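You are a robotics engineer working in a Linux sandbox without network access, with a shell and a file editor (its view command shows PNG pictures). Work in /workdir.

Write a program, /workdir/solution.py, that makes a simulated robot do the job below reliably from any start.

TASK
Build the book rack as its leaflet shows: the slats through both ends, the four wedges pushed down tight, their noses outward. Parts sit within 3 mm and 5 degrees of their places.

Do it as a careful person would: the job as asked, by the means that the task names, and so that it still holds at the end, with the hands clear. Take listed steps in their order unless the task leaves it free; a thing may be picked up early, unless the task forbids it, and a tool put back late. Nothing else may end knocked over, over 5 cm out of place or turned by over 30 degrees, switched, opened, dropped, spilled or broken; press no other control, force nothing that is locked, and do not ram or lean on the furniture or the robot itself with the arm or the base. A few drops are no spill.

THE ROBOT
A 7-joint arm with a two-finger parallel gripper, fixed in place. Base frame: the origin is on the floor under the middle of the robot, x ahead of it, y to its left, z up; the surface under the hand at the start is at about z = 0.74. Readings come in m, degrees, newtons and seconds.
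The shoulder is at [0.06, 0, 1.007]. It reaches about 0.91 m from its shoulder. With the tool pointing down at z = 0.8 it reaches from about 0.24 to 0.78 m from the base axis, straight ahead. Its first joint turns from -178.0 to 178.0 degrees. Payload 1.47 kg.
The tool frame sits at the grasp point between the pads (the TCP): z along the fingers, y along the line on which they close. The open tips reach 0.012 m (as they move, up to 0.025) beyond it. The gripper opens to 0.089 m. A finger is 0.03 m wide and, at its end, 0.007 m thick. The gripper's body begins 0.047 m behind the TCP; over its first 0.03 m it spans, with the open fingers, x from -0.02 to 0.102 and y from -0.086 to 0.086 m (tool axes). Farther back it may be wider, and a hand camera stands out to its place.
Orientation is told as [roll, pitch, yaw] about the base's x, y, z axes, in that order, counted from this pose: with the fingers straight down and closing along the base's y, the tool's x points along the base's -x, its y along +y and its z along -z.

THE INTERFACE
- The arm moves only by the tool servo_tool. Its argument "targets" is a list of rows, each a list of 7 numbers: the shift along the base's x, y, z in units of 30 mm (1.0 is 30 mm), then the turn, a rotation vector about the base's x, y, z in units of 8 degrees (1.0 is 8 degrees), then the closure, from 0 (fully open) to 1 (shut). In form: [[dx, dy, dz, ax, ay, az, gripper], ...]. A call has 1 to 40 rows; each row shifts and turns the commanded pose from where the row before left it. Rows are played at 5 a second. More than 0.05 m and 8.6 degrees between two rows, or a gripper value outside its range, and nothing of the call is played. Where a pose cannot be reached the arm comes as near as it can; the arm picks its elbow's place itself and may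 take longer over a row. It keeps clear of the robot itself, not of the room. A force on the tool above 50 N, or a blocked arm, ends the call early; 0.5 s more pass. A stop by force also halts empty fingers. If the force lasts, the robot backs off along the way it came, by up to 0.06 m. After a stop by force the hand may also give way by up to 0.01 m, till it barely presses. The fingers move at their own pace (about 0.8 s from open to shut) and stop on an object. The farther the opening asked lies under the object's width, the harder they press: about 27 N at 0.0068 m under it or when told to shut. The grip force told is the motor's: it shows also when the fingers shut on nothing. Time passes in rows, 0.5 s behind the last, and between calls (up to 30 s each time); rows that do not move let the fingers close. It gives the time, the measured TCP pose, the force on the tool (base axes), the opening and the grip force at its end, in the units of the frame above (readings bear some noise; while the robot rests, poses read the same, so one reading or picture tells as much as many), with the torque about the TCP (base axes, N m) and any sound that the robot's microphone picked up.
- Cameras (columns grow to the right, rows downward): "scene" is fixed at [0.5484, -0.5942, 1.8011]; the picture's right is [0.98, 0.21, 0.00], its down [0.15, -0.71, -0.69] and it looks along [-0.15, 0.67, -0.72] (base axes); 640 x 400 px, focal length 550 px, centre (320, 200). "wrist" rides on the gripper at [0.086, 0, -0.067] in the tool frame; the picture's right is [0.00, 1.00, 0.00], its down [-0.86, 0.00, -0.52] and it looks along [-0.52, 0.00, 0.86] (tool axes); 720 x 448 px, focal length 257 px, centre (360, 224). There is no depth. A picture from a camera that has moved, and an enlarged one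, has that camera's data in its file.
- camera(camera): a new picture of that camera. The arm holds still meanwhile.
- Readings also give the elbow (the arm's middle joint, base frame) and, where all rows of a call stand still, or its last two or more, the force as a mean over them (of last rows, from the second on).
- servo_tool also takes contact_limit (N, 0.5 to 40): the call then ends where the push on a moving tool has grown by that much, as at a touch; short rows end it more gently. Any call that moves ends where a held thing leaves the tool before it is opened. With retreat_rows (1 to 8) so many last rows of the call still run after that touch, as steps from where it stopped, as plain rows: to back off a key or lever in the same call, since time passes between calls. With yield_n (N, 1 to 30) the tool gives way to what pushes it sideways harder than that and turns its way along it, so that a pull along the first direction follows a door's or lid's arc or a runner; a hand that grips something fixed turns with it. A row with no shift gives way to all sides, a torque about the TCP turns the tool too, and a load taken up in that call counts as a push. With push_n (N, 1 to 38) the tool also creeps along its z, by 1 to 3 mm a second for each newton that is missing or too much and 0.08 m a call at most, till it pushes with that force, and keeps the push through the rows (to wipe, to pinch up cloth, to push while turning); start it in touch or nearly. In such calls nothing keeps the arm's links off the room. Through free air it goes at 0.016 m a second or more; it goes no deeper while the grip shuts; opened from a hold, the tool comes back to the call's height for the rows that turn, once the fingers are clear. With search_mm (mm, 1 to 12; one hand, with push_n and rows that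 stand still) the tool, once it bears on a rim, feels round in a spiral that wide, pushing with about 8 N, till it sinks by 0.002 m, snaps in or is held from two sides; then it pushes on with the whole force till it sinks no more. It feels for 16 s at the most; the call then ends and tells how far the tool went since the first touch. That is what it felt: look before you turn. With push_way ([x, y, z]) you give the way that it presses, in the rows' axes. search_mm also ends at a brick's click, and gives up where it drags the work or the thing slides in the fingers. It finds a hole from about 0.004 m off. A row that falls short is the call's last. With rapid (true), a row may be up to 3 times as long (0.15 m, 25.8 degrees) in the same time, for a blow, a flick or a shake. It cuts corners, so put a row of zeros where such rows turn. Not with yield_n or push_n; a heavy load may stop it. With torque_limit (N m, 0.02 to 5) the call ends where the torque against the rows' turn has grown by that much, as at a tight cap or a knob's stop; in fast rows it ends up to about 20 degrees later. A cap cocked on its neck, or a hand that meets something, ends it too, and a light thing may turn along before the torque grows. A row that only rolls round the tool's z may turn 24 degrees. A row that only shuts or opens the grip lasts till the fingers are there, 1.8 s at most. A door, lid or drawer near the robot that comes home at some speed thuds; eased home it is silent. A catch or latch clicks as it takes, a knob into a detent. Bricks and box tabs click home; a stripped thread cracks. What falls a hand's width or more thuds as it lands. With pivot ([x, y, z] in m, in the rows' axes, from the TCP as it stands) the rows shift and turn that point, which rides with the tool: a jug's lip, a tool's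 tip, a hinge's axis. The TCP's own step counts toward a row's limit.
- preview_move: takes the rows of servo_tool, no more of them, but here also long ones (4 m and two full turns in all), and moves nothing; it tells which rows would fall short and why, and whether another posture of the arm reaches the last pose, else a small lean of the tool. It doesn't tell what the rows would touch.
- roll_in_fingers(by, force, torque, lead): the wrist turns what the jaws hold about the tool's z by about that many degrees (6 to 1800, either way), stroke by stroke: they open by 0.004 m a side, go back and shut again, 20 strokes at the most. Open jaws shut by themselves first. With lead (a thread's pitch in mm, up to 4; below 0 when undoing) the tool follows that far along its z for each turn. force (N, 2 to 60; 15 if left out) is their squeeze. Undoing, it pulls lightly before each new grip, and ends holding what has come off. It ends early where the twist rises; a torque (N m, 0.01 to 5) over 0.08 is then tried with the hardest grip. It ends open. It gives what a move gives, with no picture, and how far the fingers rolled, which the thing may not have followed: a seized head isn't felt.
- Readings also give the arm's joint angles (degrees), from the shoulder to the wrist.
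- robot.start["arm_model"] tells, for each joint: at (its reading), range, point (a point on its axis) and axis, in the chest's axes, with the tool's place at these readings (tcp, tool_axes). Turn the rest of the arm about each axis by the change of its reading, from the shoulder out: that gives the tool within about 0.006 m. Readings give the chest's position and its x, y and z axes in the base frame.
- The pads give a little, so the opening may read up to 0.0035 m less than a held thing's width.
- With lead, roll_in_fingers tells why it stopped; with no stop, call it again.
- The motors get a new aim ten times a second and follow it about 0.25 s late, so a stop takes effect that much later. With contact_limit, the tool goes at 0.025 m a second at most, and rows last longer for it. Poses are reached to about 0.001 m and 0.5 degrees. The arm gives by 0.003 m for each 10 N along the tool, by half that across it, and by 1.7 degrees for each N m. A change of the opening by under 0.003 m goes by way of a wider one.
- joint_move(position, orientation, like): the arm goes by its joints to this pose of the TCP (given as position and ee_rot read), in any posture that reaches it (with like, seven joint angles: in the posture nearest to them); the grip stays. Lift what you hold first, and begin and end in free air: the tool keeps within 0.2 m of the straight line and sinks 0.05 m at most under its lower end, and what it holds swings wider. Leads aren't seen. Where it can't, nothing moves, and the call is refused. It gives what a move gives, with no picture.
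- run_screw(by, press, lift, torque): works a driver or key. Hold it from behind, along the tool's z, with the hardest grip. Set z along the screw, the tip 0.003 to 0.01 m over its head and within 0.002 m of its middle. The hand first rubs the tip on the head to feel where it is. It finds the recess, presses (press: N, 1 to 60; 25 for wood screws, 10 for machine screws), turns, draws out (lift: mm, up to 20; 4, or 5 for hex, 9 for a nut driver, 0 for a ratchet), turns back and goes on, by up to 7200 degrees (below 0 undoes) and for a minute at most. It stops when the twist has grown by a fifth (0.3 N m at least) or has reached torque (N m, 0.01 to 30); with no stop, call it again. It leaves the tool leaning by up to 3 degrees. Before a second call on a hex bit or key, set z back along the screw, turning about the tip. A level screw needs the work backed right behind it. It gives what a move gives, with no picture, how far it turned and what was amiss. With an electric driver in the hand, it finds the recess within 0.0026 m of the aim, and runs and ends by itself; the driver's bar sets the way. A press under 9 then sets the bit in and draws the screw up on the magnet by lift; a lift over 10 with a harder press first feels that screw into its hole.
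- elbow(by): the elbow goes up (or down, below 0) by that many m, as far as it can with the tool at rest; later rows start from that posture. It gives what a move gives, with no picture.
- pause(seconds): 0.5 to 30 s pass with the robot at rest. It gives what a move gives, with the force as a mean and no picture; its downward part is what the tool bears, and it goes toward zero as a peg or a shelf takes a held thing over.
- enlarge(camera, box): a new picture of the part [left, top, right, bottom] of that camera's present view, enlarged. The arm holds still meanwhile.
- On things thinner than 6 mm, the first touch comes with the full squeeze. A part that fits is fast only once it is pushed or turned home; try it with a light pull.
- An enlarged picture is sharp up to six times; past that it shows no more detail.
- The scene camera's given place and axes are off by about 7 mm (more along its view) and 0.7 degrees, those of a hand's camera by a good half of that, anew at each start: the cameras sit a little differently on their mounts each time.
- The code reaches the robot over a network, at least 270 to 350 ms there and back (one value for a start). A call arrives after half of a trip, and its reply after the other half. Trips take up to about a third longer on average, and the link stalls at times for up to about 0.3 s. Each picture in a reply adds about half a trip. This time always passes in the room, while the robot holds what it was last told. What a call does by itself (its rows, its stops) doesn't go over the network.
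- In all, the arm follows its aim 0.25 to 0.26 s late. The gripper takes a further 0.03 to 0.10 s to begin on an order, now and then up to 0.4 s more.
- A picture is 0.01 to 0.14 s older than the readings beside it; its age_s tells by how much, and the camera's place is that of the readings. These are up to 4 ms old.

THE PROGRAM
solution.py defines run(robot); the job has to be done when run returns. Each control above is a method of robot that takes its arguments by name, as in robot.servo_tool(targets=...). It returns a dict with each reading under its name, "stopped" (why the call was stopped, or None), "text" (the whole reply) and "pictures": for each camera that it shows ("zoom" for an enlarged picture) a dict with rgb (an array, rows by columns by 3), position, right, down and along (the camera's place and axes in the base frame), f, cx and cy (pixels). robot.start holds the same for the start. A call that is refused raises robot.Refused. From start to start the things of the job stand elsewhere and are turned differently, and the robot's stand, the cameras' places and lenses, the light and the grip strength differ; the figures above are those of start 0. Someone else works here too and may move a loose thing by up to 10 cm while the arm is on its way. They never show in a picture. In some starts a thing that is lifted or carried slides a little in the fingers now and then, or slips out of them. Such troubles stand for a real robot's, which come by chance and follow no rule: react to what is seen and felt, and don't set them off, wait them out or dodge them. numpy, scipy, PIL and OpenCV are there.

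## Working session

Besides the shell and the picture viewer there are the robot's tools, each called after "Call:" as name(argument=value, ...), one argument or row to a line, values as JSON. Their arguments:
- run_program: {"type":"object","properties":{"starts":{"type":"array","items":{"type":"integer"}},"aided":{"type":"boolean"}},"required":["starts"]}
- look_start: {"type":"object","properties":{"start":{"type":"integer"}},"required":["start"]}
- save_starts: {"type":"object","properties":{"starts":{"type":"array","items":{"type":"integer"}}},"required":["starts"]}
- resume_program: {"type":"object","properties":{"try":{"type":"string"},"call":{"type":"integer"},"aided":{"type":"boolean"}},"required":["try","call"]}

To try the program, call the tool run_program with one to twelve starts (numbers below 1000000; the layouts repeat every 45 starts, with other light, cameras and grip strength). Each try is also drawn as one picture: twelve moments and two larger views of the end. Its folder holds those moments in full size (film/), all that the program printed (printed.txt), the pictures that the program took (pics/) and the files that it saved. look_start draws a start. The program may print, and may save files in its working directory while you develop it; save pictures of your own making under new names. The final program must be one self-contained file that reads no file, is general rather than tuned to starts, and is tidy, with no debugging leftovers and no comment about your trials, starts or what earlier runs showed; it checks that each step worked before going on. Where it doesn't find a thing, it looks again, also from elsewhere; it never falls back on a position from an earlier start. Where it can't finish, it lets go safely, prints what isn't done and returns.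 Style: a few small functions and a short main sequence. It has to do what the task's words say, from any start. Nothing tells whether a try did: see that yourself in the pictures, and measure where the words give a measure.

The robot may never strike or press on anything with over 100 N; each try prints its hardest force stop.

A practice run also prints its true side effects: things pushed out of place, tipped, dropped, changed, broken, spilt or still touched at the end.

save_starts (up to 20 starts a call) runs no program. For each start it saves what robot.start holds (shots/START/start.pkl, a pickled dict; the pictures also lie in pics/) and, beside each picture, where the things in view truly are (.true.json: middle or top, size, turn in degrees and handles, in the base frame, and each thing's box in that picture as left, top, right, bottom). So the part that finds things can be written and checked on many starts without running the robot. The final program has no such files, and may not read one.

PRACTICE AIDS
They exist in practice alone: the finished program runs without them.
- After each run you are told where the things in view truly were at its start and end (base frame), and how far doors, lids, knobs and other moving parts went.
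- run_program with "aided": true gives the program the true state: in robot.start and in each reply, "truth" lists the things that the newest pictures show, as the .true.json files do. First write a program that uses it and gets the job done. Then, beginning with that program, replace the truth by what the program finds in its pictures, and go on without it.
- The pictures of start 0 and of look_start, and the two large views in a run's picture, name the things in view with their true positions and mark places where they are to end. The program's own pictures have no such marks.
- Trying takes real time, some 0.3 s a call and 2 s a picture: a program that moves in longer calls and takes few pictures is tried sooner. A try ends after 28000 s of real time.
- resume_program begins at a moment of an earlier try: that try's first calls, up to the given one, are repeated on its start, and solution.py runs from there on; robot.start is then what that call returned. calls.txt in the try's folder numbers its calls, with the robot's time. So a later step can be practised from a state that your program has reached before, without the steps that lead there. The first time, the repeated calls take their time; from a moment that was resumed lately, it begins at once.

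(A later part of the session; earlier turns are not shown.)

View /tmp/m.png

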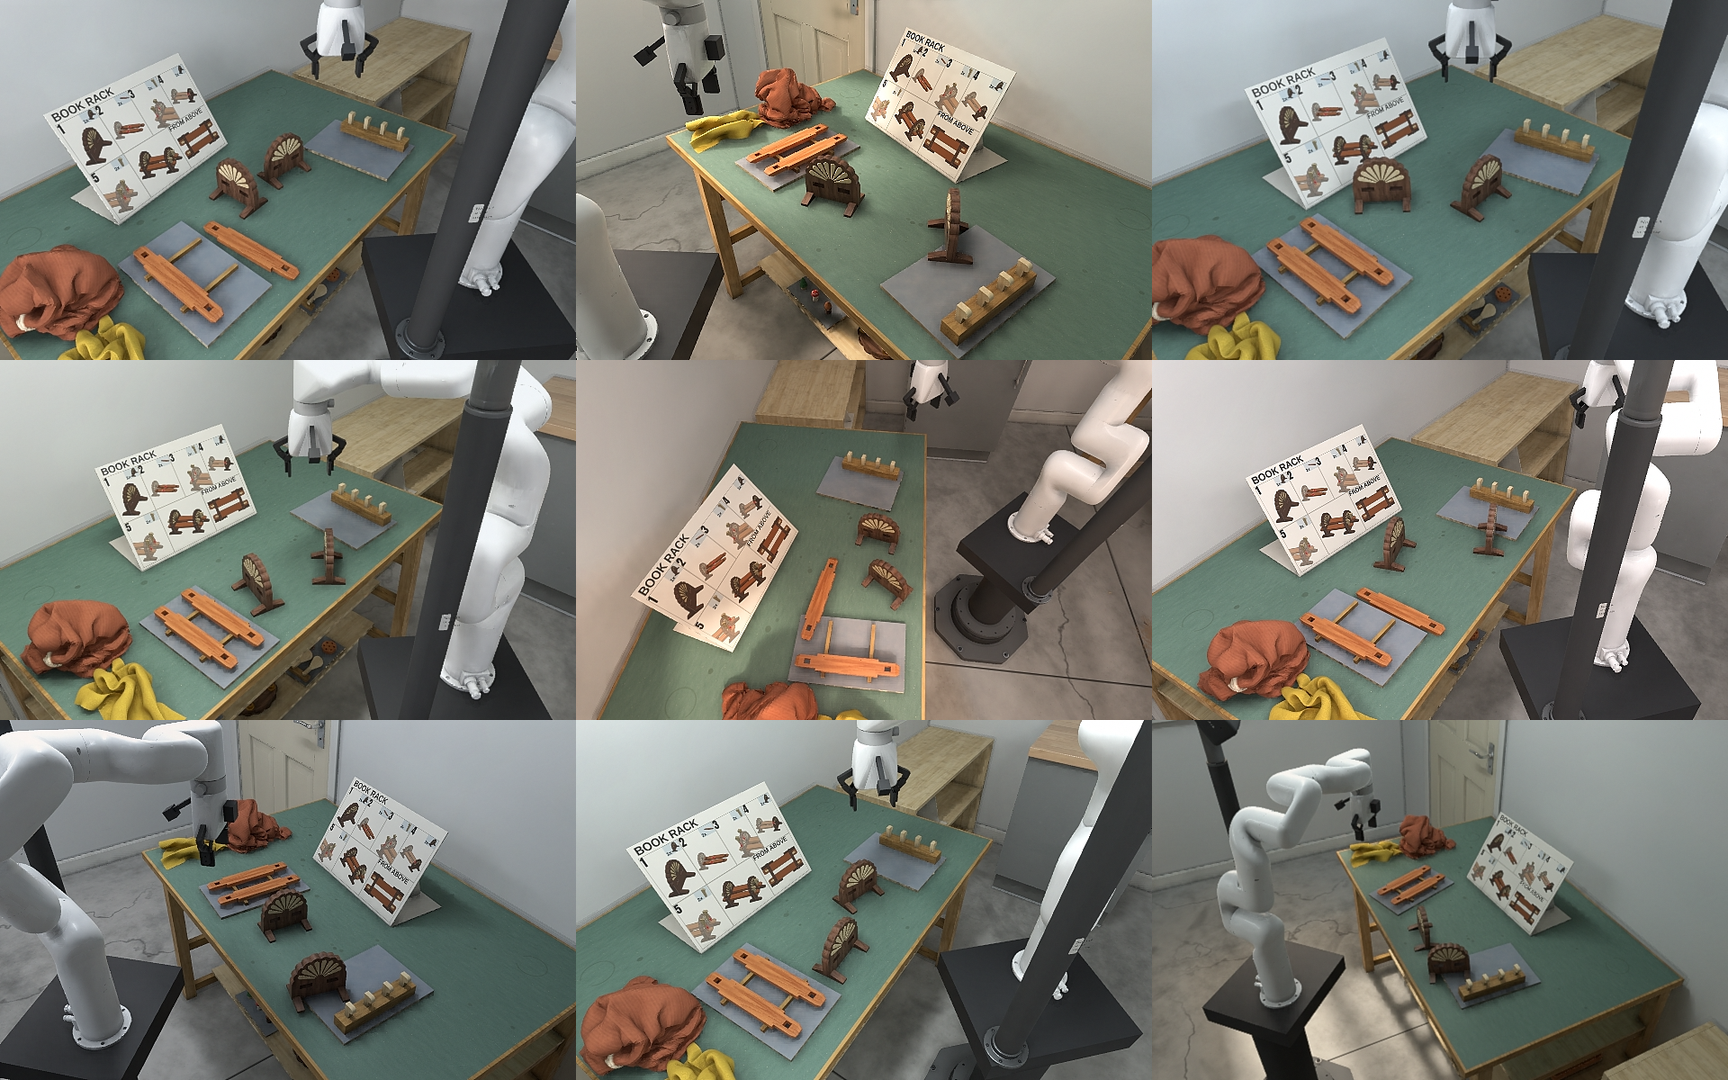

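View /tmp/m2.png

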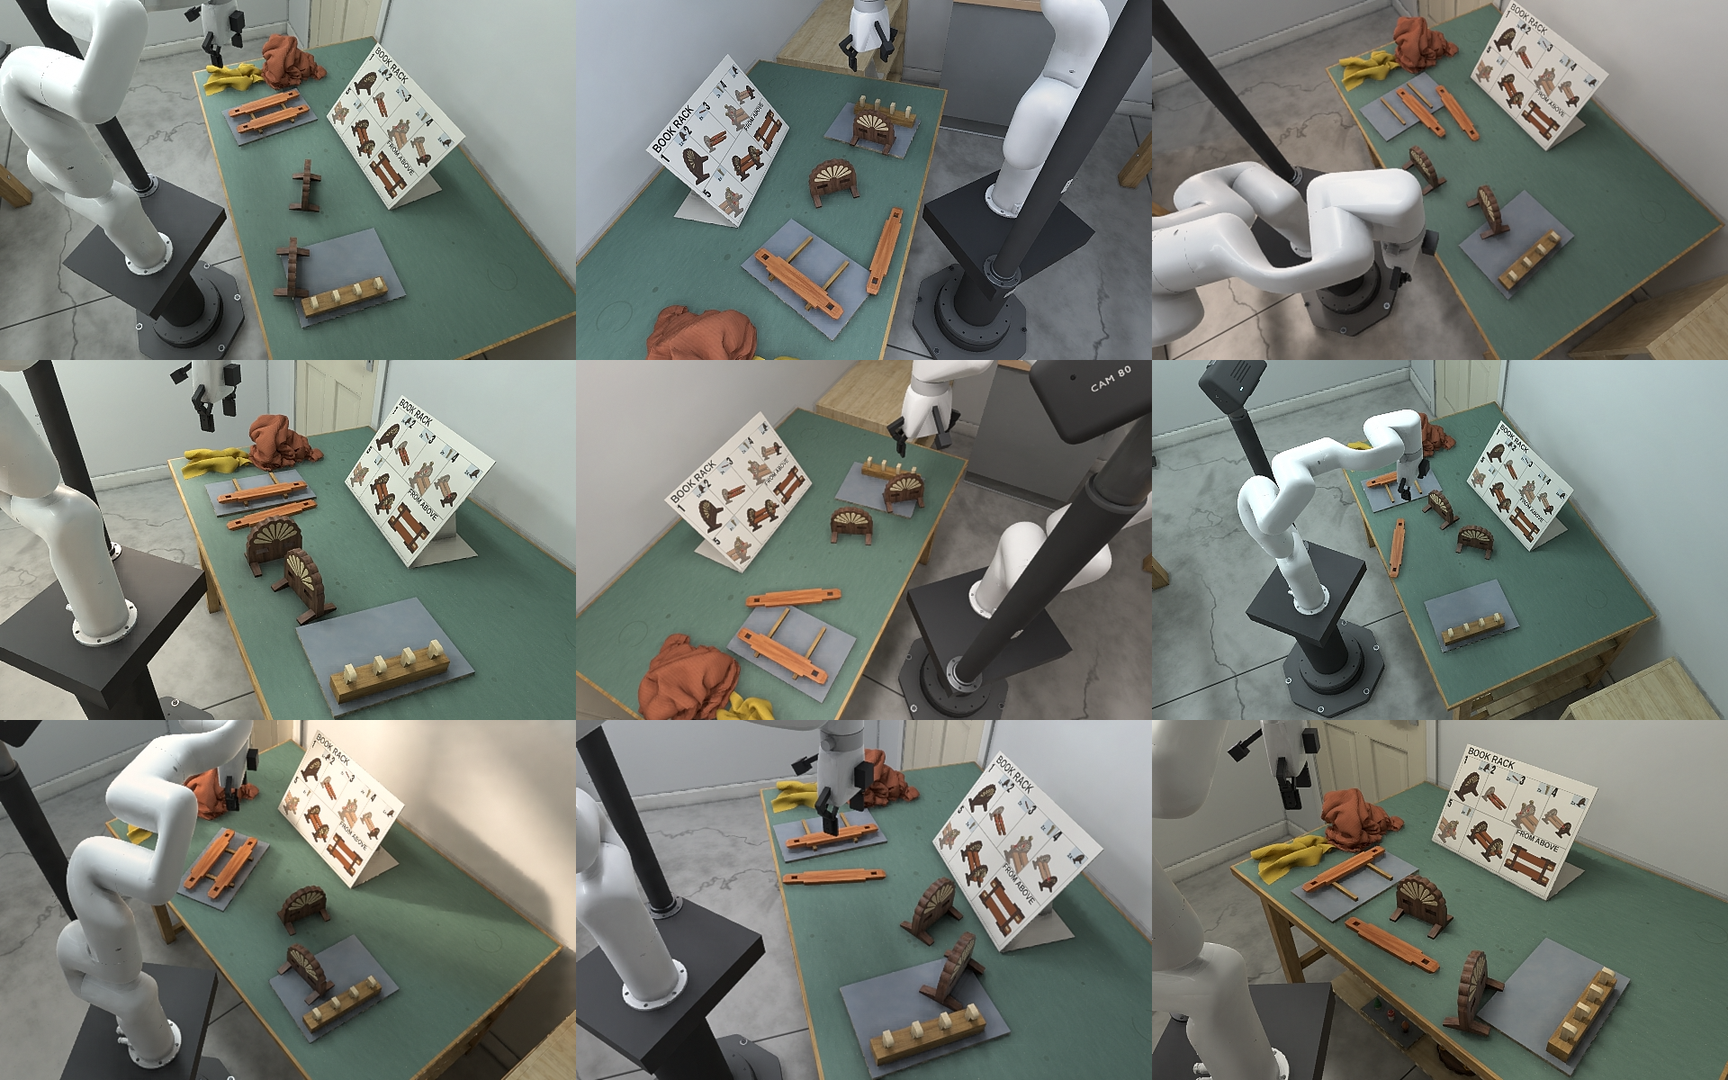

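```bash
cd /workdir; python3 - <<'EOF'
import json,pickle
names=set()
for s in range(20):
    t=json.load(open(f'shots/{s}/pics/000_scene.true.json'))['things']+json.load(open(f'shots/{s}/pics/000_wrist.true.json'))['things']
    seen=set()
    d=pickle.load(open(f'shots/{s}/start.pkl','rb'))
    if s>=11: print(s, d['position'], d['joint angles'])
    w=0
    for x in t:
        key=(x['name'],str(x.get('centre')))
        if key in seen: continue
        seen.add(key); names.add(x['name'])
        if 'size' not in x: print('   ??',s,x); continue
        if x['name']=='wedge':
            w+=1
            if w>1: continue
        if s>=11 or x['name'] not in('wedge','slat','rack end','slat board','wedge board'): print('    ',s,x['name'],x['centre'],x['size'] if x['name'] not in('wedge','slat','rack end') else '',x['yaw'],x['tilt'],x['foot_top_z'])
print(names)
EOF
cat > /tmp/top.py <<'EOF'
import pickle,numpy as np,cv2
def top(p,z=0.74,res=0.003):
    a=np.radians(-45)
    # u along table (to the right), v away from robot
    us=np.arange(-0.8,0.8,res); vs=np.arange(1.2,0.1,-res)
    U,V=np.meshgrid(us,vs)
    X=U*np.cos(a)-V*np.sin(a); Y=U*np.sin(a)+V*np.cos(a)
    P=np.stack([X,Y,np.full_like(X,z)],-1)-p['position']
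    d=P@p['along']
    u=P@p['right']/d*p['f']+p['cx']; v=P@p['down']/d*p['f']+p['cy']
    im=cv2.remap(np.ascontiguousarray(p['rgb'][...,::-1]),u.astype('f4'),v.astype('f4'),cv2.INTER_LINEAR)
    for r in (0.3,0.5,0.78):
        cv2.circle(im,(int(0.8/res),int(1.2/res)),int(r/res),(255,255,0),1)
    return im
ims=[]
for s in range(20):
    d=pickle.load(open(f'shots/{s}/start.pkl','rb'))
    im=top(d['pictures']['scene']); cv2.putText(im,str(s),(5,25),0,0.9,(0,0,255),2); ims.append(im)
cv2.imwrite('/tmp/m.png',np.vstack([np.hstack(ims[i*4:i*4+4]) for i in range(5)]))
EOF
python3 /tmp/top.py
```

```text
     4 book rack leaflet [0.514, 0.662, 0.873] [0.42, 0.193, 0.265] -41.0 0 [0.74, 1.005]
     9 book rack leaflet [0.493, 0.723, 0.873] [0.42, 0.193, 0.265] -48.0 0 [0.74, 1.005]
11 [0.0645, 0.4775, 1.0808] [89.1, -0.2, 0.3, 98.5, 0.0, 81.7, -90.5]
     11 rack end [0.357, 0.375, 0.802]  -159.0 0 [0.74, 0.864]
     11 rack end [0.435, 0.126, 0.811]  24.0 0 [0.749, 0.873]
     11 slat [0.068, 0.64, 0.767]  51.0 0 [0.761, 0.773]
     11 slat [0.134, 0.587, 0.767]  51.0 0 [0.761, 0.773]
     11 wedge [0.524, 0.064, 0.782]  -47.0 1 [0.75, 0.814]
     11 slat board [0.101, 0.614, 0.75] [0.18, 0.3, 0.021] -39.0 0 [0.74, 0.761]
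   ?? 11 {'name': 'duster', 'centre': [-0.115, 0.732, 0.758], 'corners': [[-0.161, 0.6, 0.741], [-0.004, 0.764, 0.753], [-0.111, 0.836, 0.741], [-0.24, 0.736, 0.754]], 'top_z': 0.801, 'own_corners': [[-0.116, 0.819, 0.741], [-0.004, 0.764, 0.753], [-0.161, 0.6, 0.741], [-0.22, 0.778, 0.741]], 'lies_open': 0.34, 'box': [226, 70, 294, 107]}
12 [0.4841, 0.2202, 1.028] [23.0, -0.2, 4.5, 107.1, 0.0, 73.1, -152.5]
     12 rack end [0.332, 0.421, 0.802]  170.0 0 [0.74, 0.864]
     12 rack end [0.454, 0.219, 0.811]  129.0 0 [0.749, 0.873]
     12 slat [0.104, 0.626, 0.767]  24.0 0 [0.761, 0.773]
     12 slat [0.091, 0.388, 0.751]  134.0 3 [0.739, 0.763]
     12 wedge [0.482, 0.067, 0.782]  -50.0 1 [0.75, 0.814]
     12 wedge board [0.516, 0.183, 0.759] [0.2, 0.28, 0.039] -50.0 0 [0.74, 0.779]
13 [0.4107, -0.0533, 1.0489] [70.2, -52.5, -51.7, 123.8, -38.7, 94.1, -150.6]
     13 rack end [0.324, 0.29, 0.802]  50.0 0 [0.74, 0.864]
     13 rack end [0.551, 0.197, 0.807]  -147.0 5 [0.74, 0.874]
     13 slat [0.241, 0.528, 0.755]  143.0 0 [0.749, 0.761]
     13 slat [0.37, 0.559, 0.752]  134.0 3 [0.739, 0.765]
     13 wedge [0.648, 0.018, 0.782]  -35.0 1 [0.75, 0.814]
     13 wedge board [0.651, 0.139, 0.759] [0.2, 0.28, 0.039] -35.0 0 [0.74, 0.779]
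14 [0.1305, 0.3974, 1.0443] [79.2, -14.7, 0.6, 119.5, 0.2, 75.2, -100.2]
     14 rack end [0.299, 0.319, 0.802]  -46.0 0 [0.74, 0.864]
     14 rack end [0.41, 0.223, 0.802]  53.0 0 [0.74, 0.864]
     14 slat [0.219, 0.488, 0.746]  -131.0 0 [0.74, 0.752]
     14 slat [0.156, 0.555, 0.767]  43.0 0 [0.761, 0.773]
     14 wedge [0.568, 0.033, 0.782]  -49.0 1 [0.75, 0.814]
     14 slat board [0.128, 0.586, 0.75] [0.18, 0.3, 0.021] -47.0 0 [0.74, 0.761]
15 [0.3373, 0.1499, 1.1182] [64.0, -34.4, -23.8, 119.7, -13.2, 92.3, -136.5]
     15 rack end [0.415, 0.313, 0.802]  -22.0 0 [0.74, 0.864]
     15 rack end [0.49, 0.104, 0.811]  173.0 0 [0.749, 0.873]
     15 slat [0.08, 0.602, 0.767]  45.0 0 [0.761, 0.773]
     15 slat [0.235, 0.54, 0.753]  -101.0 5 [0.739, 0.767]
     15 wedge [0.568, 0.037, 0.782]  -37.0 1 [0.75, 0.814]
     15 wedge board [0.575, 0.158, 0.759] [0.2, 0.28, 0.039] -37.0 0 [0.74, 0.779]
16 [0.3372, 0.317, 1.134] [48.8, -9.7, 0.0, 99.9, 0.0, 89.8, -131.2]
     16 rack end [0.349, 0.523, 0.802]  61.0 0 [0.74, 0.864]
     16 rack end [0.528, 0.426, 0.802]  96.0 0 [0.74, 0.864]
     16 slat [0.113, 0.63, 0.767]  44.0 0 [0.761, 0.773]
     16 slat [0.254, 0.315, 0.746]  108.0 0 [0.74, 0.752]
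     16 wedge [0.579, 0.034, 0.782]  -49.0 1 [0.75, 0.814]
17 [0.1962, 0.4957, 1.1211] [74.3, 8.6, 0.4, 81.1, -0.1, 90.2, -105.3]
     17 rack end [0.377, 0.424, 0.802]  123.0 0 [0.74, 0.864]
     17 rack end [0.404, 0.219, 0.811]  -133.0 0 [0.749, 0.873]
     17 slat [0.066, 0.594, 0.767]  71.0 0 [0.761, 0.773]
     17 slat [0.146, 0.567, 0.767]  71.0 0 [0.761, 0.773]
     17 wedge [0.443, 0.095, 0.782]  -51.0 1 [0.75, 0.814]
     17 slat board [0.106, 0.58, 0.75] [0.18, 0.3, 0.021] -19.0 0 [0.74, 0.761]
18 [0.3038, 0.3644, 1.0254] [55.6, -7.7, 0.6, 115.7, 0.1, 72.0, -123.8]
     18 rack end [0.488, 0.451, 0.802]  165.0 0 [0.74, 0.864]
     18 rack end [0.594, 0.309, 0.811]  -5.0 0 [0.749, 0.873]
     18 slat [0.204, 0.467, 0.746]  34.0 0 [0.74, 0.752]
     18 slat [0.118, 0.595, 0.767]  48.0 0 [0.761, 0.773]
     18 wedge [0.549, 0.097, 0.782]  -42.0 1 [0.75, 0.814]
     18 wedge board [0.565, 0.216, 0.759] [0.2, 0.28, 0.039] -42.0 0 [0.74, 0.779]
     18 slat board [0.087, 0.623, 0.75] [0.18, 0.3, 0.021] -42.0 0 [0.74, 0.761]
     18 book rack leaflet [0.581, 0.654, 0.873] [0.42, 0.193, 0.265] -46.0 0 [0.74, 1.005]
19 [0.1191, 0.4135, 1.0798] [81.5, -11.9, 0.3, 111.0, 0.1, 80.8, -98.2]
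     19 rack end [0.355, 0.41, 0.802]  -125.0 0 [0.74, 0.864]
     19 rack end [0.452, 0.145, 0.807]  158.0 7 [0.74, 0.874]
     19 slat [0.15, 0.6, 0.767]  45.0 0 [0.761, 0.773]
     19 slat [0.28, 0.322, 0.746]  -38.0 0 [0.74, 0.752]
     19 wedge [0.61, 0.036, 0.782]  -41.0 1 [0.75, 0.814]
     19 slat board [0.18, 0.571, 0.75] [0.18, 0.3, 0.021] -45.0 0 [0.74, 0.761]
   ?? 19 {'name': 'duster', 'centre': [-0.009, 0.696, 0.758], 'corners': [[-0.055, 0.564, 0.741], [0.102, 0.729, 0.753], [-0.005, 0.801, 0.741], [-0.134, 0.7, 0.754]], 'top_z': 0.801, 'own_corners': [[-0.01, 0.784, 0.741], [0.102, 0.729, 0.753], [-0.055, 0.564, 0.741], [-0.114, 0.742, 0.741]], 'lies_open': 0.34, 'box': [110, 128, 204, 183]}
{'wedge board', 'slat board', 'wedge', 'book rack leaflet', 'rack end', 'slat', 'duster'}
```

View /tmp/m.png

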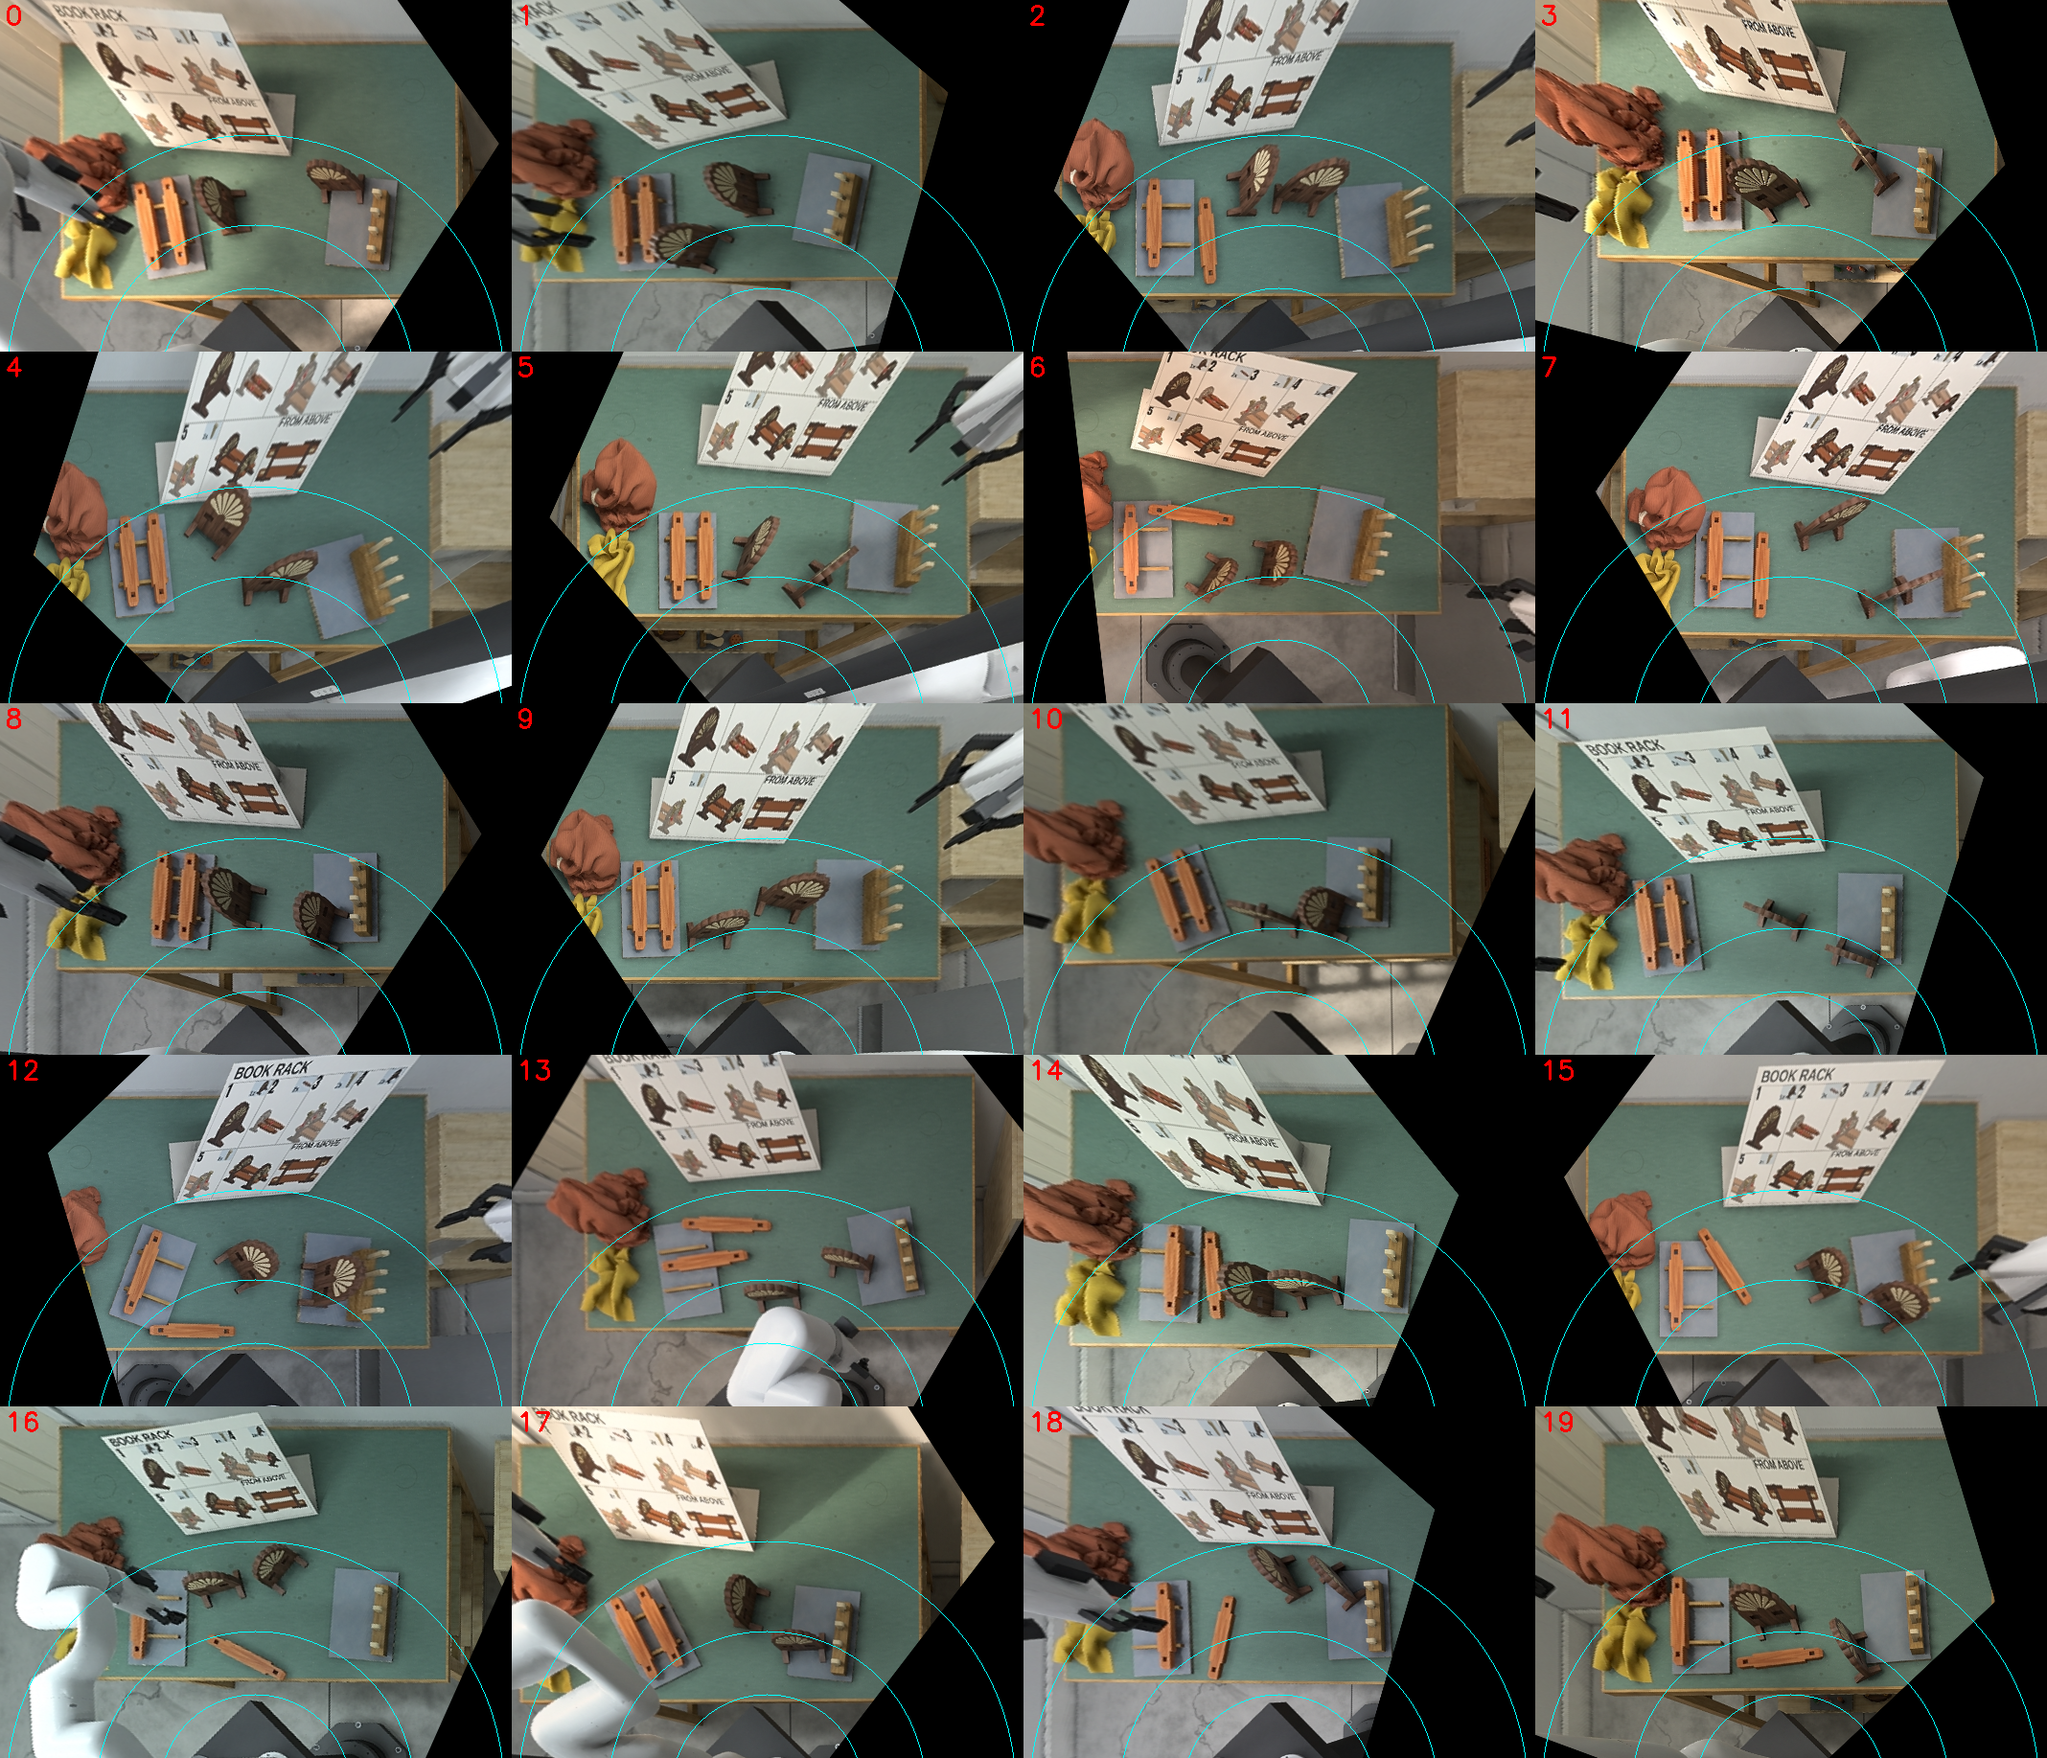

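```bash
mkdir -p /workdir/dev; cd /workdir; cat > dev/lib0.py <<'EOF'
import numpy as np, pickle, os
from scipy.spatial.transform import Rotation as Rot
R0=np.diag([-1.,1,-1])
def rot(rpy): return Rot.from_euler('xyz',rpy,degrees=True).as_matrix()@R0
def Rz(a): return Rot.from_euler('z',a,degrees=True).as_matrix()
def ori(yaw,pitch=0,roll=0): return rot([roll,pitch,yaw])
CAMP=np.array([0.086,0,-0.067])
class Arm:
    def __init__(s,robot):
        s.robot=robot; s.r=robot.start; s.g=0.0; s.log=[]
        s.p=np.array(s.r['position']); s.yaw,s.pitch,s.roll=s.r['ee_rot'][::-1]
        az=np.degrees(np.arctan2(s.p[1],s.p[0]-0.06))
        want=az-180-s.r['joint angles'][6]
        s.yaw+=360*round((want-s.yaw)/360)
    def go(s,p=None,yaw=None,pitch=None,roll=None,g=None,step=0.045,turn=8.0,hold=0,**kw):
        p=s.p if p is None else np.array(p,float)
        a0=np.array([s.roll,s.pitch,s.yaw]); a1=np.array([s.roll if roll is None else roll,s.pitch if pitch is None else pitch,s.yaw if yaw is None else yaw])
        if g is not None: s.g=g
        n=int(max(1,np.ceil(np.linalg.norm(p-s.p)/step),np.ceil(np.linalg.norm(a1-a0)/turn)))
        rows=[]
        for i in range(n):
            d=Rot.from_matrix(rot(a0+(a1-a0)*(i+1)/n)@rot(a0+(a1-a0)*i/n).T).as_rotvec(degrees=True)
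            rows.append([*((p-s.p)/n/0.03),*(d/8),s.g])
        rows+=[[0]*6+[s.g]]*hold
        for k in range(0,len(rows),40):
            s.r=s.robot.servo_tool(targets=[[float(x) for x in r] for r in rows[k:k+40]],**kw)
            if s.r['stopped']: break
        s.p=p; s.roll,s.pitch,s.yaw=a1
        e=Rot.from_matrix(rot(s.r['ee_rot'])@rot(a1).T).as_rotvec(degrees=True)
        print('go',np.round(p,4),np.round(a1,1),'err mm',np.round((np.array(s.r['position'])-p)*1e3,1),'deg',np.round(e,2),'F',s.r['wrist_force'],'w',s.r['width'],s.r['gripper_force'],'q',s.r['joint angles'],s.r['stopped'],list(s.r.get('pictures',{})))
        if s.r['stopped']:
            print(s.r['text'])
            s.p=np.array(s.r['position']); s.roll,s.pitch=s.r['ee_rot'][:2]; s.yaw+= (s.r['ee_rot'][2]-s.yaw+180)%360-180
        return s.r
    def view(s,target,dist,yaw,down,pitch=0,**kw):
        """camera at dist from target, looking along heading yaw, `down` degrees below the horizontal"""
        d=Rz(yaw)@np.array([np.cos(np.radians(down)),0,-np.sin(np.radians(down))])
        return s.go(np.array(target)-dist*d-ori(yaw,pitch)@CAMP,yaw,pitch,0,**kw)
    def shot(s,cam='wrist',tag=''):
        r=s.robot.camera(camera=cam); p=r['pictures'][cam]; s.last=p
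        s.log.append(dict(p,tag=tag,cam=cam,tcp=s.r['position'],rot=s.r['ee_rot'],width=s.r['width'],truth=r.get('truth'))); return p
    def zoom(s,point,z,cam='wrist',tag='',base=None):
        p=base or s.last; d=np.array(point)-p['position']; w=d@p['along']
        u=d@p['right']/w*p['f']+p['cx']; v=d@p['down']/w*p['f']+p['cy']
        H,W=p['rgb'].shape[:2]; hw,hh=W/2/z,H/2/z
        u=np.clip(u,hw,W-hw); v=np.clip(v,hh,H-hh)
        r=s.robot.enlarge(camera=cam,box=[int(round(x)) for x in (u-hw,v-hh,u+hw,v+hh)]); q=r['pictures']['zoom']
        s.log.append(dict(q,tag=tag,cam=cam,tcp=s.r['position'],rot=s.r['ee_rot'],width=s.r['width'],truth=r.get('truth'))); return q
    def save(s,name='log.pkl'): pickle.dump(s.log,open(name,'wb'))
EOF
cat > solution.py <<'EOF'
import sys,os
sys.path.insert(0,'/workdir/dev')
from lib0 import *
def run(robot):
    print(os.getcwd())
    a=Arm(robot)
    c=np.array([0.4,0.445,0.80]); y=-39
    a.go([0.3,0.4,1.05])
    print(a.r['text']); print(a.r.keys())
    for yaw,down,dist,pitch in [(-39,35,0.22,-15),(-39,60,0.2,0),(-84,50,0.2,0),(-129,75,0.25,0),(-174,50,0.2,0),(-219,35,0.22,-15),(-219,60,0.2,0),(-264,60,0.22,0)]:
        a.go([a.p[0],a.p[1],max(a.p[2],0.97)])
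        d=Rz(yaw)@np.array([np.cos(np.radians(down)),0,-np.sin(np.radians(down))])
        t=c-dist*d-ori(yaw,pitch)@CAMP
        a.go([t[0],t[1],max(t[2],0.97)],yaw,pitch)
        a.go(t,hold=2)
        a.shot(tag='end'); a.zoom(c,2.6,tag='end')
    a.save()
EOF
```

```text
(no output)
```

Call:
run_program(
  starts=[11],
)

```text
start 11: the program ran to its end; ended at 48 s after 41 calls; force stops 0; side effects: none; picture: runs/004_start11/film.png
truly, at the start (base frame, m): rack end middle [0.357, 0.375, 0.802], turned -159.0 degrees; rack end middle [0.435, 0.126, 0.811], turned 24.0 degrees; slat middle [0.068, 0.64, 0.767], turned 51.0 degrees; slat middle [0.134, 0.587, 0.767], turned 51.0 degrees; wedge middle [0.524, 0.064, 0.782], turned -47.0 degrees; wedge middle [0.564, 0.102, 0.782], turned -47.0 degrees; wedge middle [0.605, 0.139, 0.782], turned -47.0 degrees; wedge middle [0.645, 0.177, 0.782], turned -47.0 degrees; slat board middle [0.101, 0.614, 0.75], turned -39.0 degrees; duster middle [-0.115, 0.732, 0.758], its own corners [[-0.116, 0.819, 0.741], [-0.004, 0.764, 0.753], [-0.161, 0.6, 0.741], [-0.22, 0.778, 0.741]], 34% lying open
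truly, at the end (base frame, m): rack end middle [0.357, 0.375, 0.802], turned -159.0 degrees; rack end middle [0.435, 0.126, 0.811], turned 24.0 degrees; slat middle [0.068, 0.64, 0.767], turned 51.0 degrees; slat middle [0.134, 0.587, 0.767], turned 51.0 degrees; wedge middle [0.524, 0.064, 0.782], turned -47.0 degrees; wedge middle [0.564, 0.102, 0.782], turned -47.0 degrees; wedge middle [0.605, 0.139, 0.782], turned -47.0 degrees; wedge middle [0.645, 0.177, 0.782], turned -47.0 degrees; book rack leaflet middle [0.508, 0.638, 0.873], turned -41.0 degrees; wedge board middle [0.551, 0.182, 0.759], turned -47.0 degrees; slat board middle [0.101, 0.614, 0.75], turned -39.0 degrees
6 0.4285 0.9745] [   0.    0. -129.] err mm [-0.8 -0.6  0.5] deg [-0.08  0.06 -0.1 ] F [-0.6, 0.0, 0.0] w 0.0886 0.0 q [78.9, 14.5, -29.3, 99.5, 7.5, 68.1, -3.5] None []
go [0.3866 0.4285 0.9745] [   0.    0. -129.] err mm [ 0.  -0.9  1.3] deg [-0.09  0.2  -0.1 ] F [-0.8, 0.2, -0.8] w 0.0886 0.1 q [78.7, 14.6, -29.3, 99.2, 7.7, 68.4, -3.6] None []
go [0.3866 0.4285 0.9745] [   0.    0. -129.] err mm [ 0.  -0.9  1.3] deg [-0.09  0.2  -0.1 ] F [-0.5, -0.3, -0.2] w 0.0886 0.0 q [78.7, 14.6, -29.3, 99.2, 7.7, 68.4, -3.6] None []
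go [0.4423 0.4494 0.97  ] [   0.    0. -174.] err mm [ 0.4  0.9 -0.3] deg [-0.12  0.19 -0.2 ] F [-0.1, 0.5, -0.2] w 0.0886 0.1 q [75.0, 27.3, -33.1, 84.4, 15.3, 73.0, 34.5] None []
go [0.4423 0.4494 0.8862] [   0.    0. -174.] err mm [ 0.3  1.4 -0. ] deg [-0.12  0.19  0.1 ] F [-0.1, -0.1, -0.5] w 0.0886 0.1 q [76.0, 31.6, -32.9, 92.7, 19.0, 61.5, 31.8] None []
go [0.4423 0.4494 0.97  ] [   0.    0. -174.] err mm [-2.3 -0.5  0.3] deg [0. 0. 0.] F [0.5, 0.1, 0.4] w 0.0886 0.0 q [75.8, 26.5, -33.6, 85.7, 15.1, 72.4, 34.5] None []
go [0.462  0.3948 0.97  ] [   0.  -15. -219.] err mm [-1.   0.8  0.3] deg [ 0.21 -0.04 -0.15] F [0.4, 0.7, -0.1] w 0.0886 0.1 q [70.5, 24.7, -39.7, 89.9, 30.8, 77.5, 63.3] None []
go [0.462  0.3948 0.8837] [   0.  -15. -219.] err mm [-1.9  0.6 -2.8] deg [ 0.21 -0.04 -0.05] F [0.6, -0.7, -0.4] w 0.0886 0.1 q [70.9, 30.0, -38.4, 97.7, 36.0, 66.9, 57.7] None []
go [0.462  0.3948 0.97  ] [   0.  -15. -219.] err mm [-0.  -2.9 -3.8] deg [ 0.23 -0.18 -0.08] F [-0.6, 0.1, -0.6] w 0.0886 0.0 q [70.5, 24.5, -39.7, 90.8, 30.5, 76.7, 62.9] None []
go [0.4109 0.4362 0.97  ] [   0.    0. -219.] err mm [ 0.7 -1.4 -1.3] deg [ 0.14  0.01 -0.  ] F [1.0, 0.3, -0.1] w 0.0886 0.1 q [85.6, 21.5, -41.2, 94.6, 15.1, 69.4, 80.0] None []
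go [0.4109 0.4362 0.9062] [   0.    0. -219.] err mm [-0.4 -1.1 -0.5] deg [ 0.08 -0.06  0.  ] F [0.0, 0.0, 0.0] w 0.0886 0.1 q [86.4, 25.4, -41.2, 100.8, 18.9, 60.8, 77.7] None []
go [0.4109 0.4362 0.97  ] [   0.    0. -219.] err mm [ 0.8 -0.8  0.5] deg [ 0.16 -0.13 -0.1 ] F [-0.2, 0.7, -0.9] w 0.0886 0.0 q [86.2, 21.8, -42.0, 94.2, 15.3, 69.7, 80.0] None []
go [0.4025 0.4211 0.97  ] [   0.    0. -264.] err mm [ 0.6 -0.1  0.4] deg [ 0.21 -0.08 -0.3 ] F [0.5, -0.7, -0.4] w 0.0886 0.0 q [94.8, 20.4, -51.2, 98.7, 17.0, 68.8, 123.4] None []
go [0.4025 0.4211 0.9235] [   0.    0. -264.] err mm [1.3 0.9 1.2] deg [0. 0. 0.] F [-0.2, 0.5, -0.4] w 0.0886 0.0 q [93.3, 23.2, -49.0, 102.8, 19.5, 62.9, 121.6] None []
```

```bash
cd /workdir; head -32 runs/004_start11/printed.txt | cut -c1-220; ls runs/004_start11; cat runs/004_start11/calls.txt | head -8 | cut -c1-200
```

```text
/workdir/runs/004_start11
go [0.3  0.4  1.05] [0. 0. 0.] err mm [-1.1 -2.7  2.1] deg [0.1 0.1 0.1] F [0.3, 0.0, 0.4] w 0.0886 0.1 q [72.3, -3.2, -12.9, 106.5, -0.6, 76.7, -120.6] None []
time_s: 1.9
position: [0.2989, 0.3973, 1.0521]
ee_rot: [0.1, 0.1, 0.1]
wrist_force: [0.3, 0.0, 0.4]
ft_torque: [0.02, 0.01, -0.01]
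width: 0.0886
gripper_force: 0.1
joint angles: [72.3, -3.2, -12.9, 106.5, -0.6, 76.7, -120.6]
elbow: [0.0831, 0.031, 1.3032]
joints allow a turn about the tool's z of: [290.0, -50.0]
chest position: [-0.0001, -0.0001, 1.0069]
chest axes: [[1.0, 0.0, 0.0001], [0.0, 1.0, 0.0], [-0.0001, 0.0, 1.0]]
dict_keys(['stopped', 'text', 'time_s', 'position', 'ee_rot', 'wrist_force', 'ft_torque', 'width', 'gripper_force', 'joint angles', 'elbow', "joints allow a turn about the tool's z of", 'chest position', 'chest axes', 'p
go [0.3  0.4  1.05] [0. 0. 0.] err mm [-0.4 -2.4  2. ] deg [0. 0. 0.] F [-0.5, -0.3, -0.1] w 0.0886 0.1 q [72.3, -3.1, -12.9, 106.4, -0.7, 76.6, -120.5] None []
go [0.338  0.4952 0.97  ] [  0. -15. -39.] err mm [0.2 0.4 0.8] deg [ 0.14  0.02 -0.17] F [0.7, -0.7, -0.4] w 0.0886 0.0 q [78.9, 22.5, -15.6, 88.2, -8.9, 73.7, -73.8] None []
go [0.338  0.4952 0.8837] [  0. -15. -39.] err mm [-2.   0.7 -0.6] deg [ 0.2   0.09 -0.07] F [0.4, -0.5, -0.1] w 0.0886 0.0 q [77.7, 26.6, -13.9, 96.6, -9.4, 61.4, -71.1] None []
go [0.338  0.4952 0.97  ] [  0. -15. -39.] err mm [-4.7 -0.4 -1.2] deg [0.26 0.17 0.03] F [-0.4, 0.7, -0.2] w 0.0886 0.0 q [77.2, 21.7, -12.8, 89.3, -10.0, 73.3, -72.7] None []
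go [0.3891 0.4538 0.97  ] [  0.   0. -39.] err mm [-3.4 -0.   0.3] deg [-0.19 -0.23 -0.1 ] F [0.0, -0.9, 0.3] w 0.0886 0.0 q [68.1, 17.5, -15.9, 94.8, 4.7, 68.4, -89.7] None []
go [0.3891 0.4538 0.9062] [  0.   0. -39.] err mm [-2.8 -0.2  3.1] deg [0.06 0.08 0.  ] F [0.1, -0.4, -0.6] w 0.0886 0.1 q [66.9, 20.4, -14.5, 100.9, 5.9, 59.4, -90.7] None []
go [0.3891 0.4538 0.97  ] [  0.   0. -39.] err mm [0.8 0.1 2.2] deg [ 0.14  0.01 -0.  ] F [0.3, -0.5, -0.6] w 0.0886 0.1 q [65.9, 17.8, -14.0, 93.9, 4.7, 68.8, -90.1] None []
go [0.3956 0.4873 0.97  ] [  0.   0. -84.] err mm [-0.5 -0.1  0. ] deg [ 0.1   0.01 -0.1 ] F [0.8, 0.0, -1.0] w 0.0886 0.2 q [71.5, 25.0, -20.5, 84.9, 9.0, 71.7, -46.0] None []
go [0.3956 0.4873 0.8862] [  0.   0. -84.] err mm [-0.9  0.3 -0.4] deg [0.09 0.11 0.1 ] F [0.4, -0.1, -0.4] w 0.0886 0.2 q [72.1, 28.9, -20.3, 93.3, 11.3, 59.8, -47.7] None []
go [0.3956 0.4873 0.97  ] [  0.   0. -84.] err mm [-0.4 -2.5  1.8] deg [0.09 0.11 0.  ] F [-0.2, 0.5, -0.7] w 0.0886 0.1 q [71.1, 24.4, -20.0, 85.5, 8.7, 71.6, -46.1] None []
go [0.3866 0.4285 0.9745] [   0.    0. -129.] err mm [-0.8 -0.6  0.5] deg [-0.08  0.06 -0.1 ] F [-0.6, 0.0, 0.0] w 0.0886 0.0 q [78.9, 14.5, -29.3, 99.5, 7.5, 68.1, -3.5] None []
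go [0.3866 0.4285 0.9745] [   0.    0. -129.] err mm [ 0.  -0.9  1.3] deg [-0.09  0.2  -0.1 ] F [-0.8, 0.2, -0.8] w 0.0886 0.1 q [78.7, 14.6, -29.3, 99.2, 7.7, 68.4, -3.6] None []
go [0.3866 0.4285 0.9745] [   0.    0. -129.] err mm [ 0.  -0.9  1.3] deg [-0.09  0.2  -0.1 ] F [-0.5, -0.3, -0.2] w 0.0886 0.0 q [78.7, 14.6, -29.3, 99.2, 7.7, 68.4, -3.6] None []
go [0.4423 0.4494 0.97  ] [   0.    0. -174.] err mm [ 0.4  0.9 -0.3] deg [-0.12  0.19 -0.2 ] F [-0.1, 0.5, -0.2] w 0.0886 0.1 q [75.0, 27.3, -33.1, 84.4, 15.3, 73.0, 34.5] None []
go [0.4423 0.4494 0.8862] [   0.    0. -174.] err mm [ 0.3  1.4 -0. ] deg [-0.12  0.19  0.1 ] F [-0.1, -0.1, -0.5] w 0.0886 0.1 q [76.0, 31.6, -32.9, 92.7, 19.0, 61.5, 31.8] None []
go [0.4423 0.4494 0.97  ] [   0.    0. -174.] err mm [-2.3 -0.5  0.3] deg [0. 0. 0.] F [0.5, 0.1, 0.4] w 0.0886 0.0 q [75.8, 26.5, -33.6, 85.7, 15.1, 72.4, 34.5] None []
go [0.462  0.3948 0.97  ] [   0.  -15. -219.] err mm [-1.   0.8  0.3] deg [ 0.21 -0.04 -0.15] F [0.4, 0.7, -0.1] w 0.0886 0.1 q [70.5, 24.7, -39.7, 89.9, 30.8, 77.5, 63.3] None []
calls.txt
film
film.png
log.pkl
pics
printed.txt
solution.py
1 1.9 s servo_tool
2 3.0 s servo_tool
3 5.1 s servo_tool
4 6.8 s servo_tool
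5 7.1 s camera
6 7.6 s enlarge
7 9.0 s servo_tool
8 10.4 s servo_tool
```

Call:
run_program(
  starts=[1],
)

```text
start 1: the program ran to its end; ended at 52 s after 41 calls; force stops 0; side effects: none; picture: runs/005_start1/film.png
truly, at the start (base frame, m): rack end middle [0.177, 0.428, 0.802], turned -74.0 degrees; rack end middle [0.4, 0.445, 0.802], turned -39.0 degrees; slat middle [0.064, 0.661, 0.767], turned 48.0 degrees; slat middle [0.127, 0.604, 0.767], turned 48.0 degrees; wedge middle [0.508, 0.146, 0.782], turned -56.0 degrees; wedge middle [0.553, 0.177, 0.782], turned -56.0 degrees; wedge middle [0.599, 0.207, 0.782], turned -56.0 degrees; wedge middle [0.645, 0.238, 0.782], turned -56.0 degrees; slat board middle [0.096, 0.633, 0.75], turned -42.0 degrees
truly, at the end (base frame, m): rack end middle [0.177, 0.428, 0.802], turned -74.0 degrees; rack end middle [0.4, 0.445, 0.802], turned -39.0 degrees; slat middle [0.064, 0.661, 0.767], turned 48.0 degrees; slat middle [0.127, 0.604, 0.767], turned 48.0 degrees; wedge middle [0.508, 0.146, 0.782], turned -56.0 degrees; wedge middle [0.553, 0.177, 0.782], turned -56.0 degrees; wedge middle [0.599, 0.207, 0.782], turned -56.0 degrees; wedge middle [0.645, 0.238, 0.782], turned -56.0 degrees; wedge board middle [0.553, 0.258, 0.759], turned -56.0 degrees; book rack leaflet middle [0.513, 0.739, 0.873], turned -32.0 degrees; slat board middle [0.096, 0.633, 0.75], turned -42.0 degrees
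 [0.3866 0.4285 0.9745] [   0.    0. -129.] err mm [ 0.2  0.7 -0.2] deg [-0.14 -0.01 -0.1 ] F [0.5, -0.8, 0.4] w 0.0889 0.1 q [67.1, 13.6, -16.1, 99.2, 3.9, 67.8, -1.0] None []
go [0.3866 0.4285 0.9745] [   0.    0. -129.] err mm [-0.2  0.5  0. ] deg [-0.22  0.05  0.  ] F [-0.4, -0.2, -0.6] w 0.0889 0.1 q [67.1, 13.6, -16.1, 99.2, 3.9, 67.9, -1.0] None []
go [0.3866 0.4285 0.9745] [   0.    0. -129.] err mm [-0.2  0.5  0. ] deg [-0.22  0.05  0.  ] F [0.0, 0.0, 1.3] w 0.0889 0.1 q [67.1, 13.6, -16.1, 99.2, 3.9, 67.9, -1.0] None []
go [0.4423 0.4494 0.97  ] [   0.    0. -174.] err mm [0.5 0.6 0.2] deg [-0.2  -0.02 -0.2 ] F [0.6, 0.5, -0.1] w 0.0889 0.1 q [67.8, 25.4, -23.2, 84.8, 10.1, 72.0, 37.6] None []
go [0.4423 0.4494 0.8862] [   0.    0. -174.] err mm [0.2 1.3 0.3] deg [-0.21  0.08  0.  ] F [-0.7, -0.3, -0.5] w 0.0889 0.1 q [67.1, 29.1, -21.3, 93.1, 11.6, 60.2, 36.4] None []
go [0.4423 0.4494 0.97  ] [   0.    0. -174.] err mm [-0.1  0.6  0.3] deg [-0.1  -0.01 -0.  ] F [-0.4, -0.1, 0.2] w 0.0889 0.0 q [66.5, 25.0, -21.4, 85.1, 9.2, 71.8, 38.0] None []
go [0.462  0.3948 0.97  ] [   0.  -15. -219.] err mm [-0.7  0.8  0.2] deg [ 0.06  0.08 -0.1 ] F [0.5, -0.4, 0.0] w 0.0889 0.0 q [61.8, 22.6, -28.5, 89.8, 25.9, 76.0, 66.3] None []
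go [0.462  0.3948 0.8837] [   0.  -15. -219.] err mm [ 0.1  0.1 -0. ] deg [-0. -0.  0.] F [-0.7, -0.5, 0.8] w 0.0889 0.0 q [60.9, 27.1, -26.0, 97.6, 29.0, 64.7, 61.8] None []
go [0.462  0.3948 0.97  ] [   0.  -15. -219.] err mm [ 0.3 -0.6 -0.4] deg [-0. -0.  0.] F [-0.5, 0.0, 0.0] w 0.0889 0.0 q [62.4, 22.8, -29.3, 89.9, 26.1, 76.0, 65.9] None []
go [0.4109 0.4362 0.97  ] [   0.    0. -219.] err mm [ 1.8 -0.9 -0.4] deg [ 0.16 -0.13 -0.3 ] F [0.2, -0.2, 1.0] w 0.0889 0.1 q [76.2, 19.3, -29.7, 94.5, 10.1, 68.6, 83.6] None []
go [0.4109 0.4362 0.9062] [   0.    0. -219.] err mm [ 0.2 -0.3 -0. ] deg [0.06 0.08 0.  ] F [0.5, -0.7, -0.2] w 0.0889 0.1 q [75.3, 22.5, -27.8, 100.7, 12.0, 59.8, 82.2] None []
go [0.4109 0.4362 0.97  ] [   0.    0. -219.] err mm [ 0.9 -0.1  0.2] deg [ 0.06  0.08 -0.1 ] F [0.6, 0.0, 0.2] w 0.0889 0.0 q [74.9, 19.2, -28.1, 94.2, 9.6, 68.9, 83.7] None []
go [0.4025 0.4211 0.97  ] [   0.    0. -264.] err mm [0.1 0.3 0.1] deg [ 0.31 -0.07 -0.3 ] F [-0.2, 0.1, 0.5] w 0.0889 0.1 q [82.5, 16.5, -36.0, 99.2, 10.5, 67.5, 127.9] None []
go [0.4025 0.4211 0.9235] [   0.    0. -264.] err mm [ 0.2 -0.2  0.2] deg [ 0.1   0.01 -0.1 ] F [-0.6, -0.3, -0.2] w 0.0889 0.1 q [81.6, 19.0, -34.7, 103.8, 12.3, 60.9, 126.5] None []
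```

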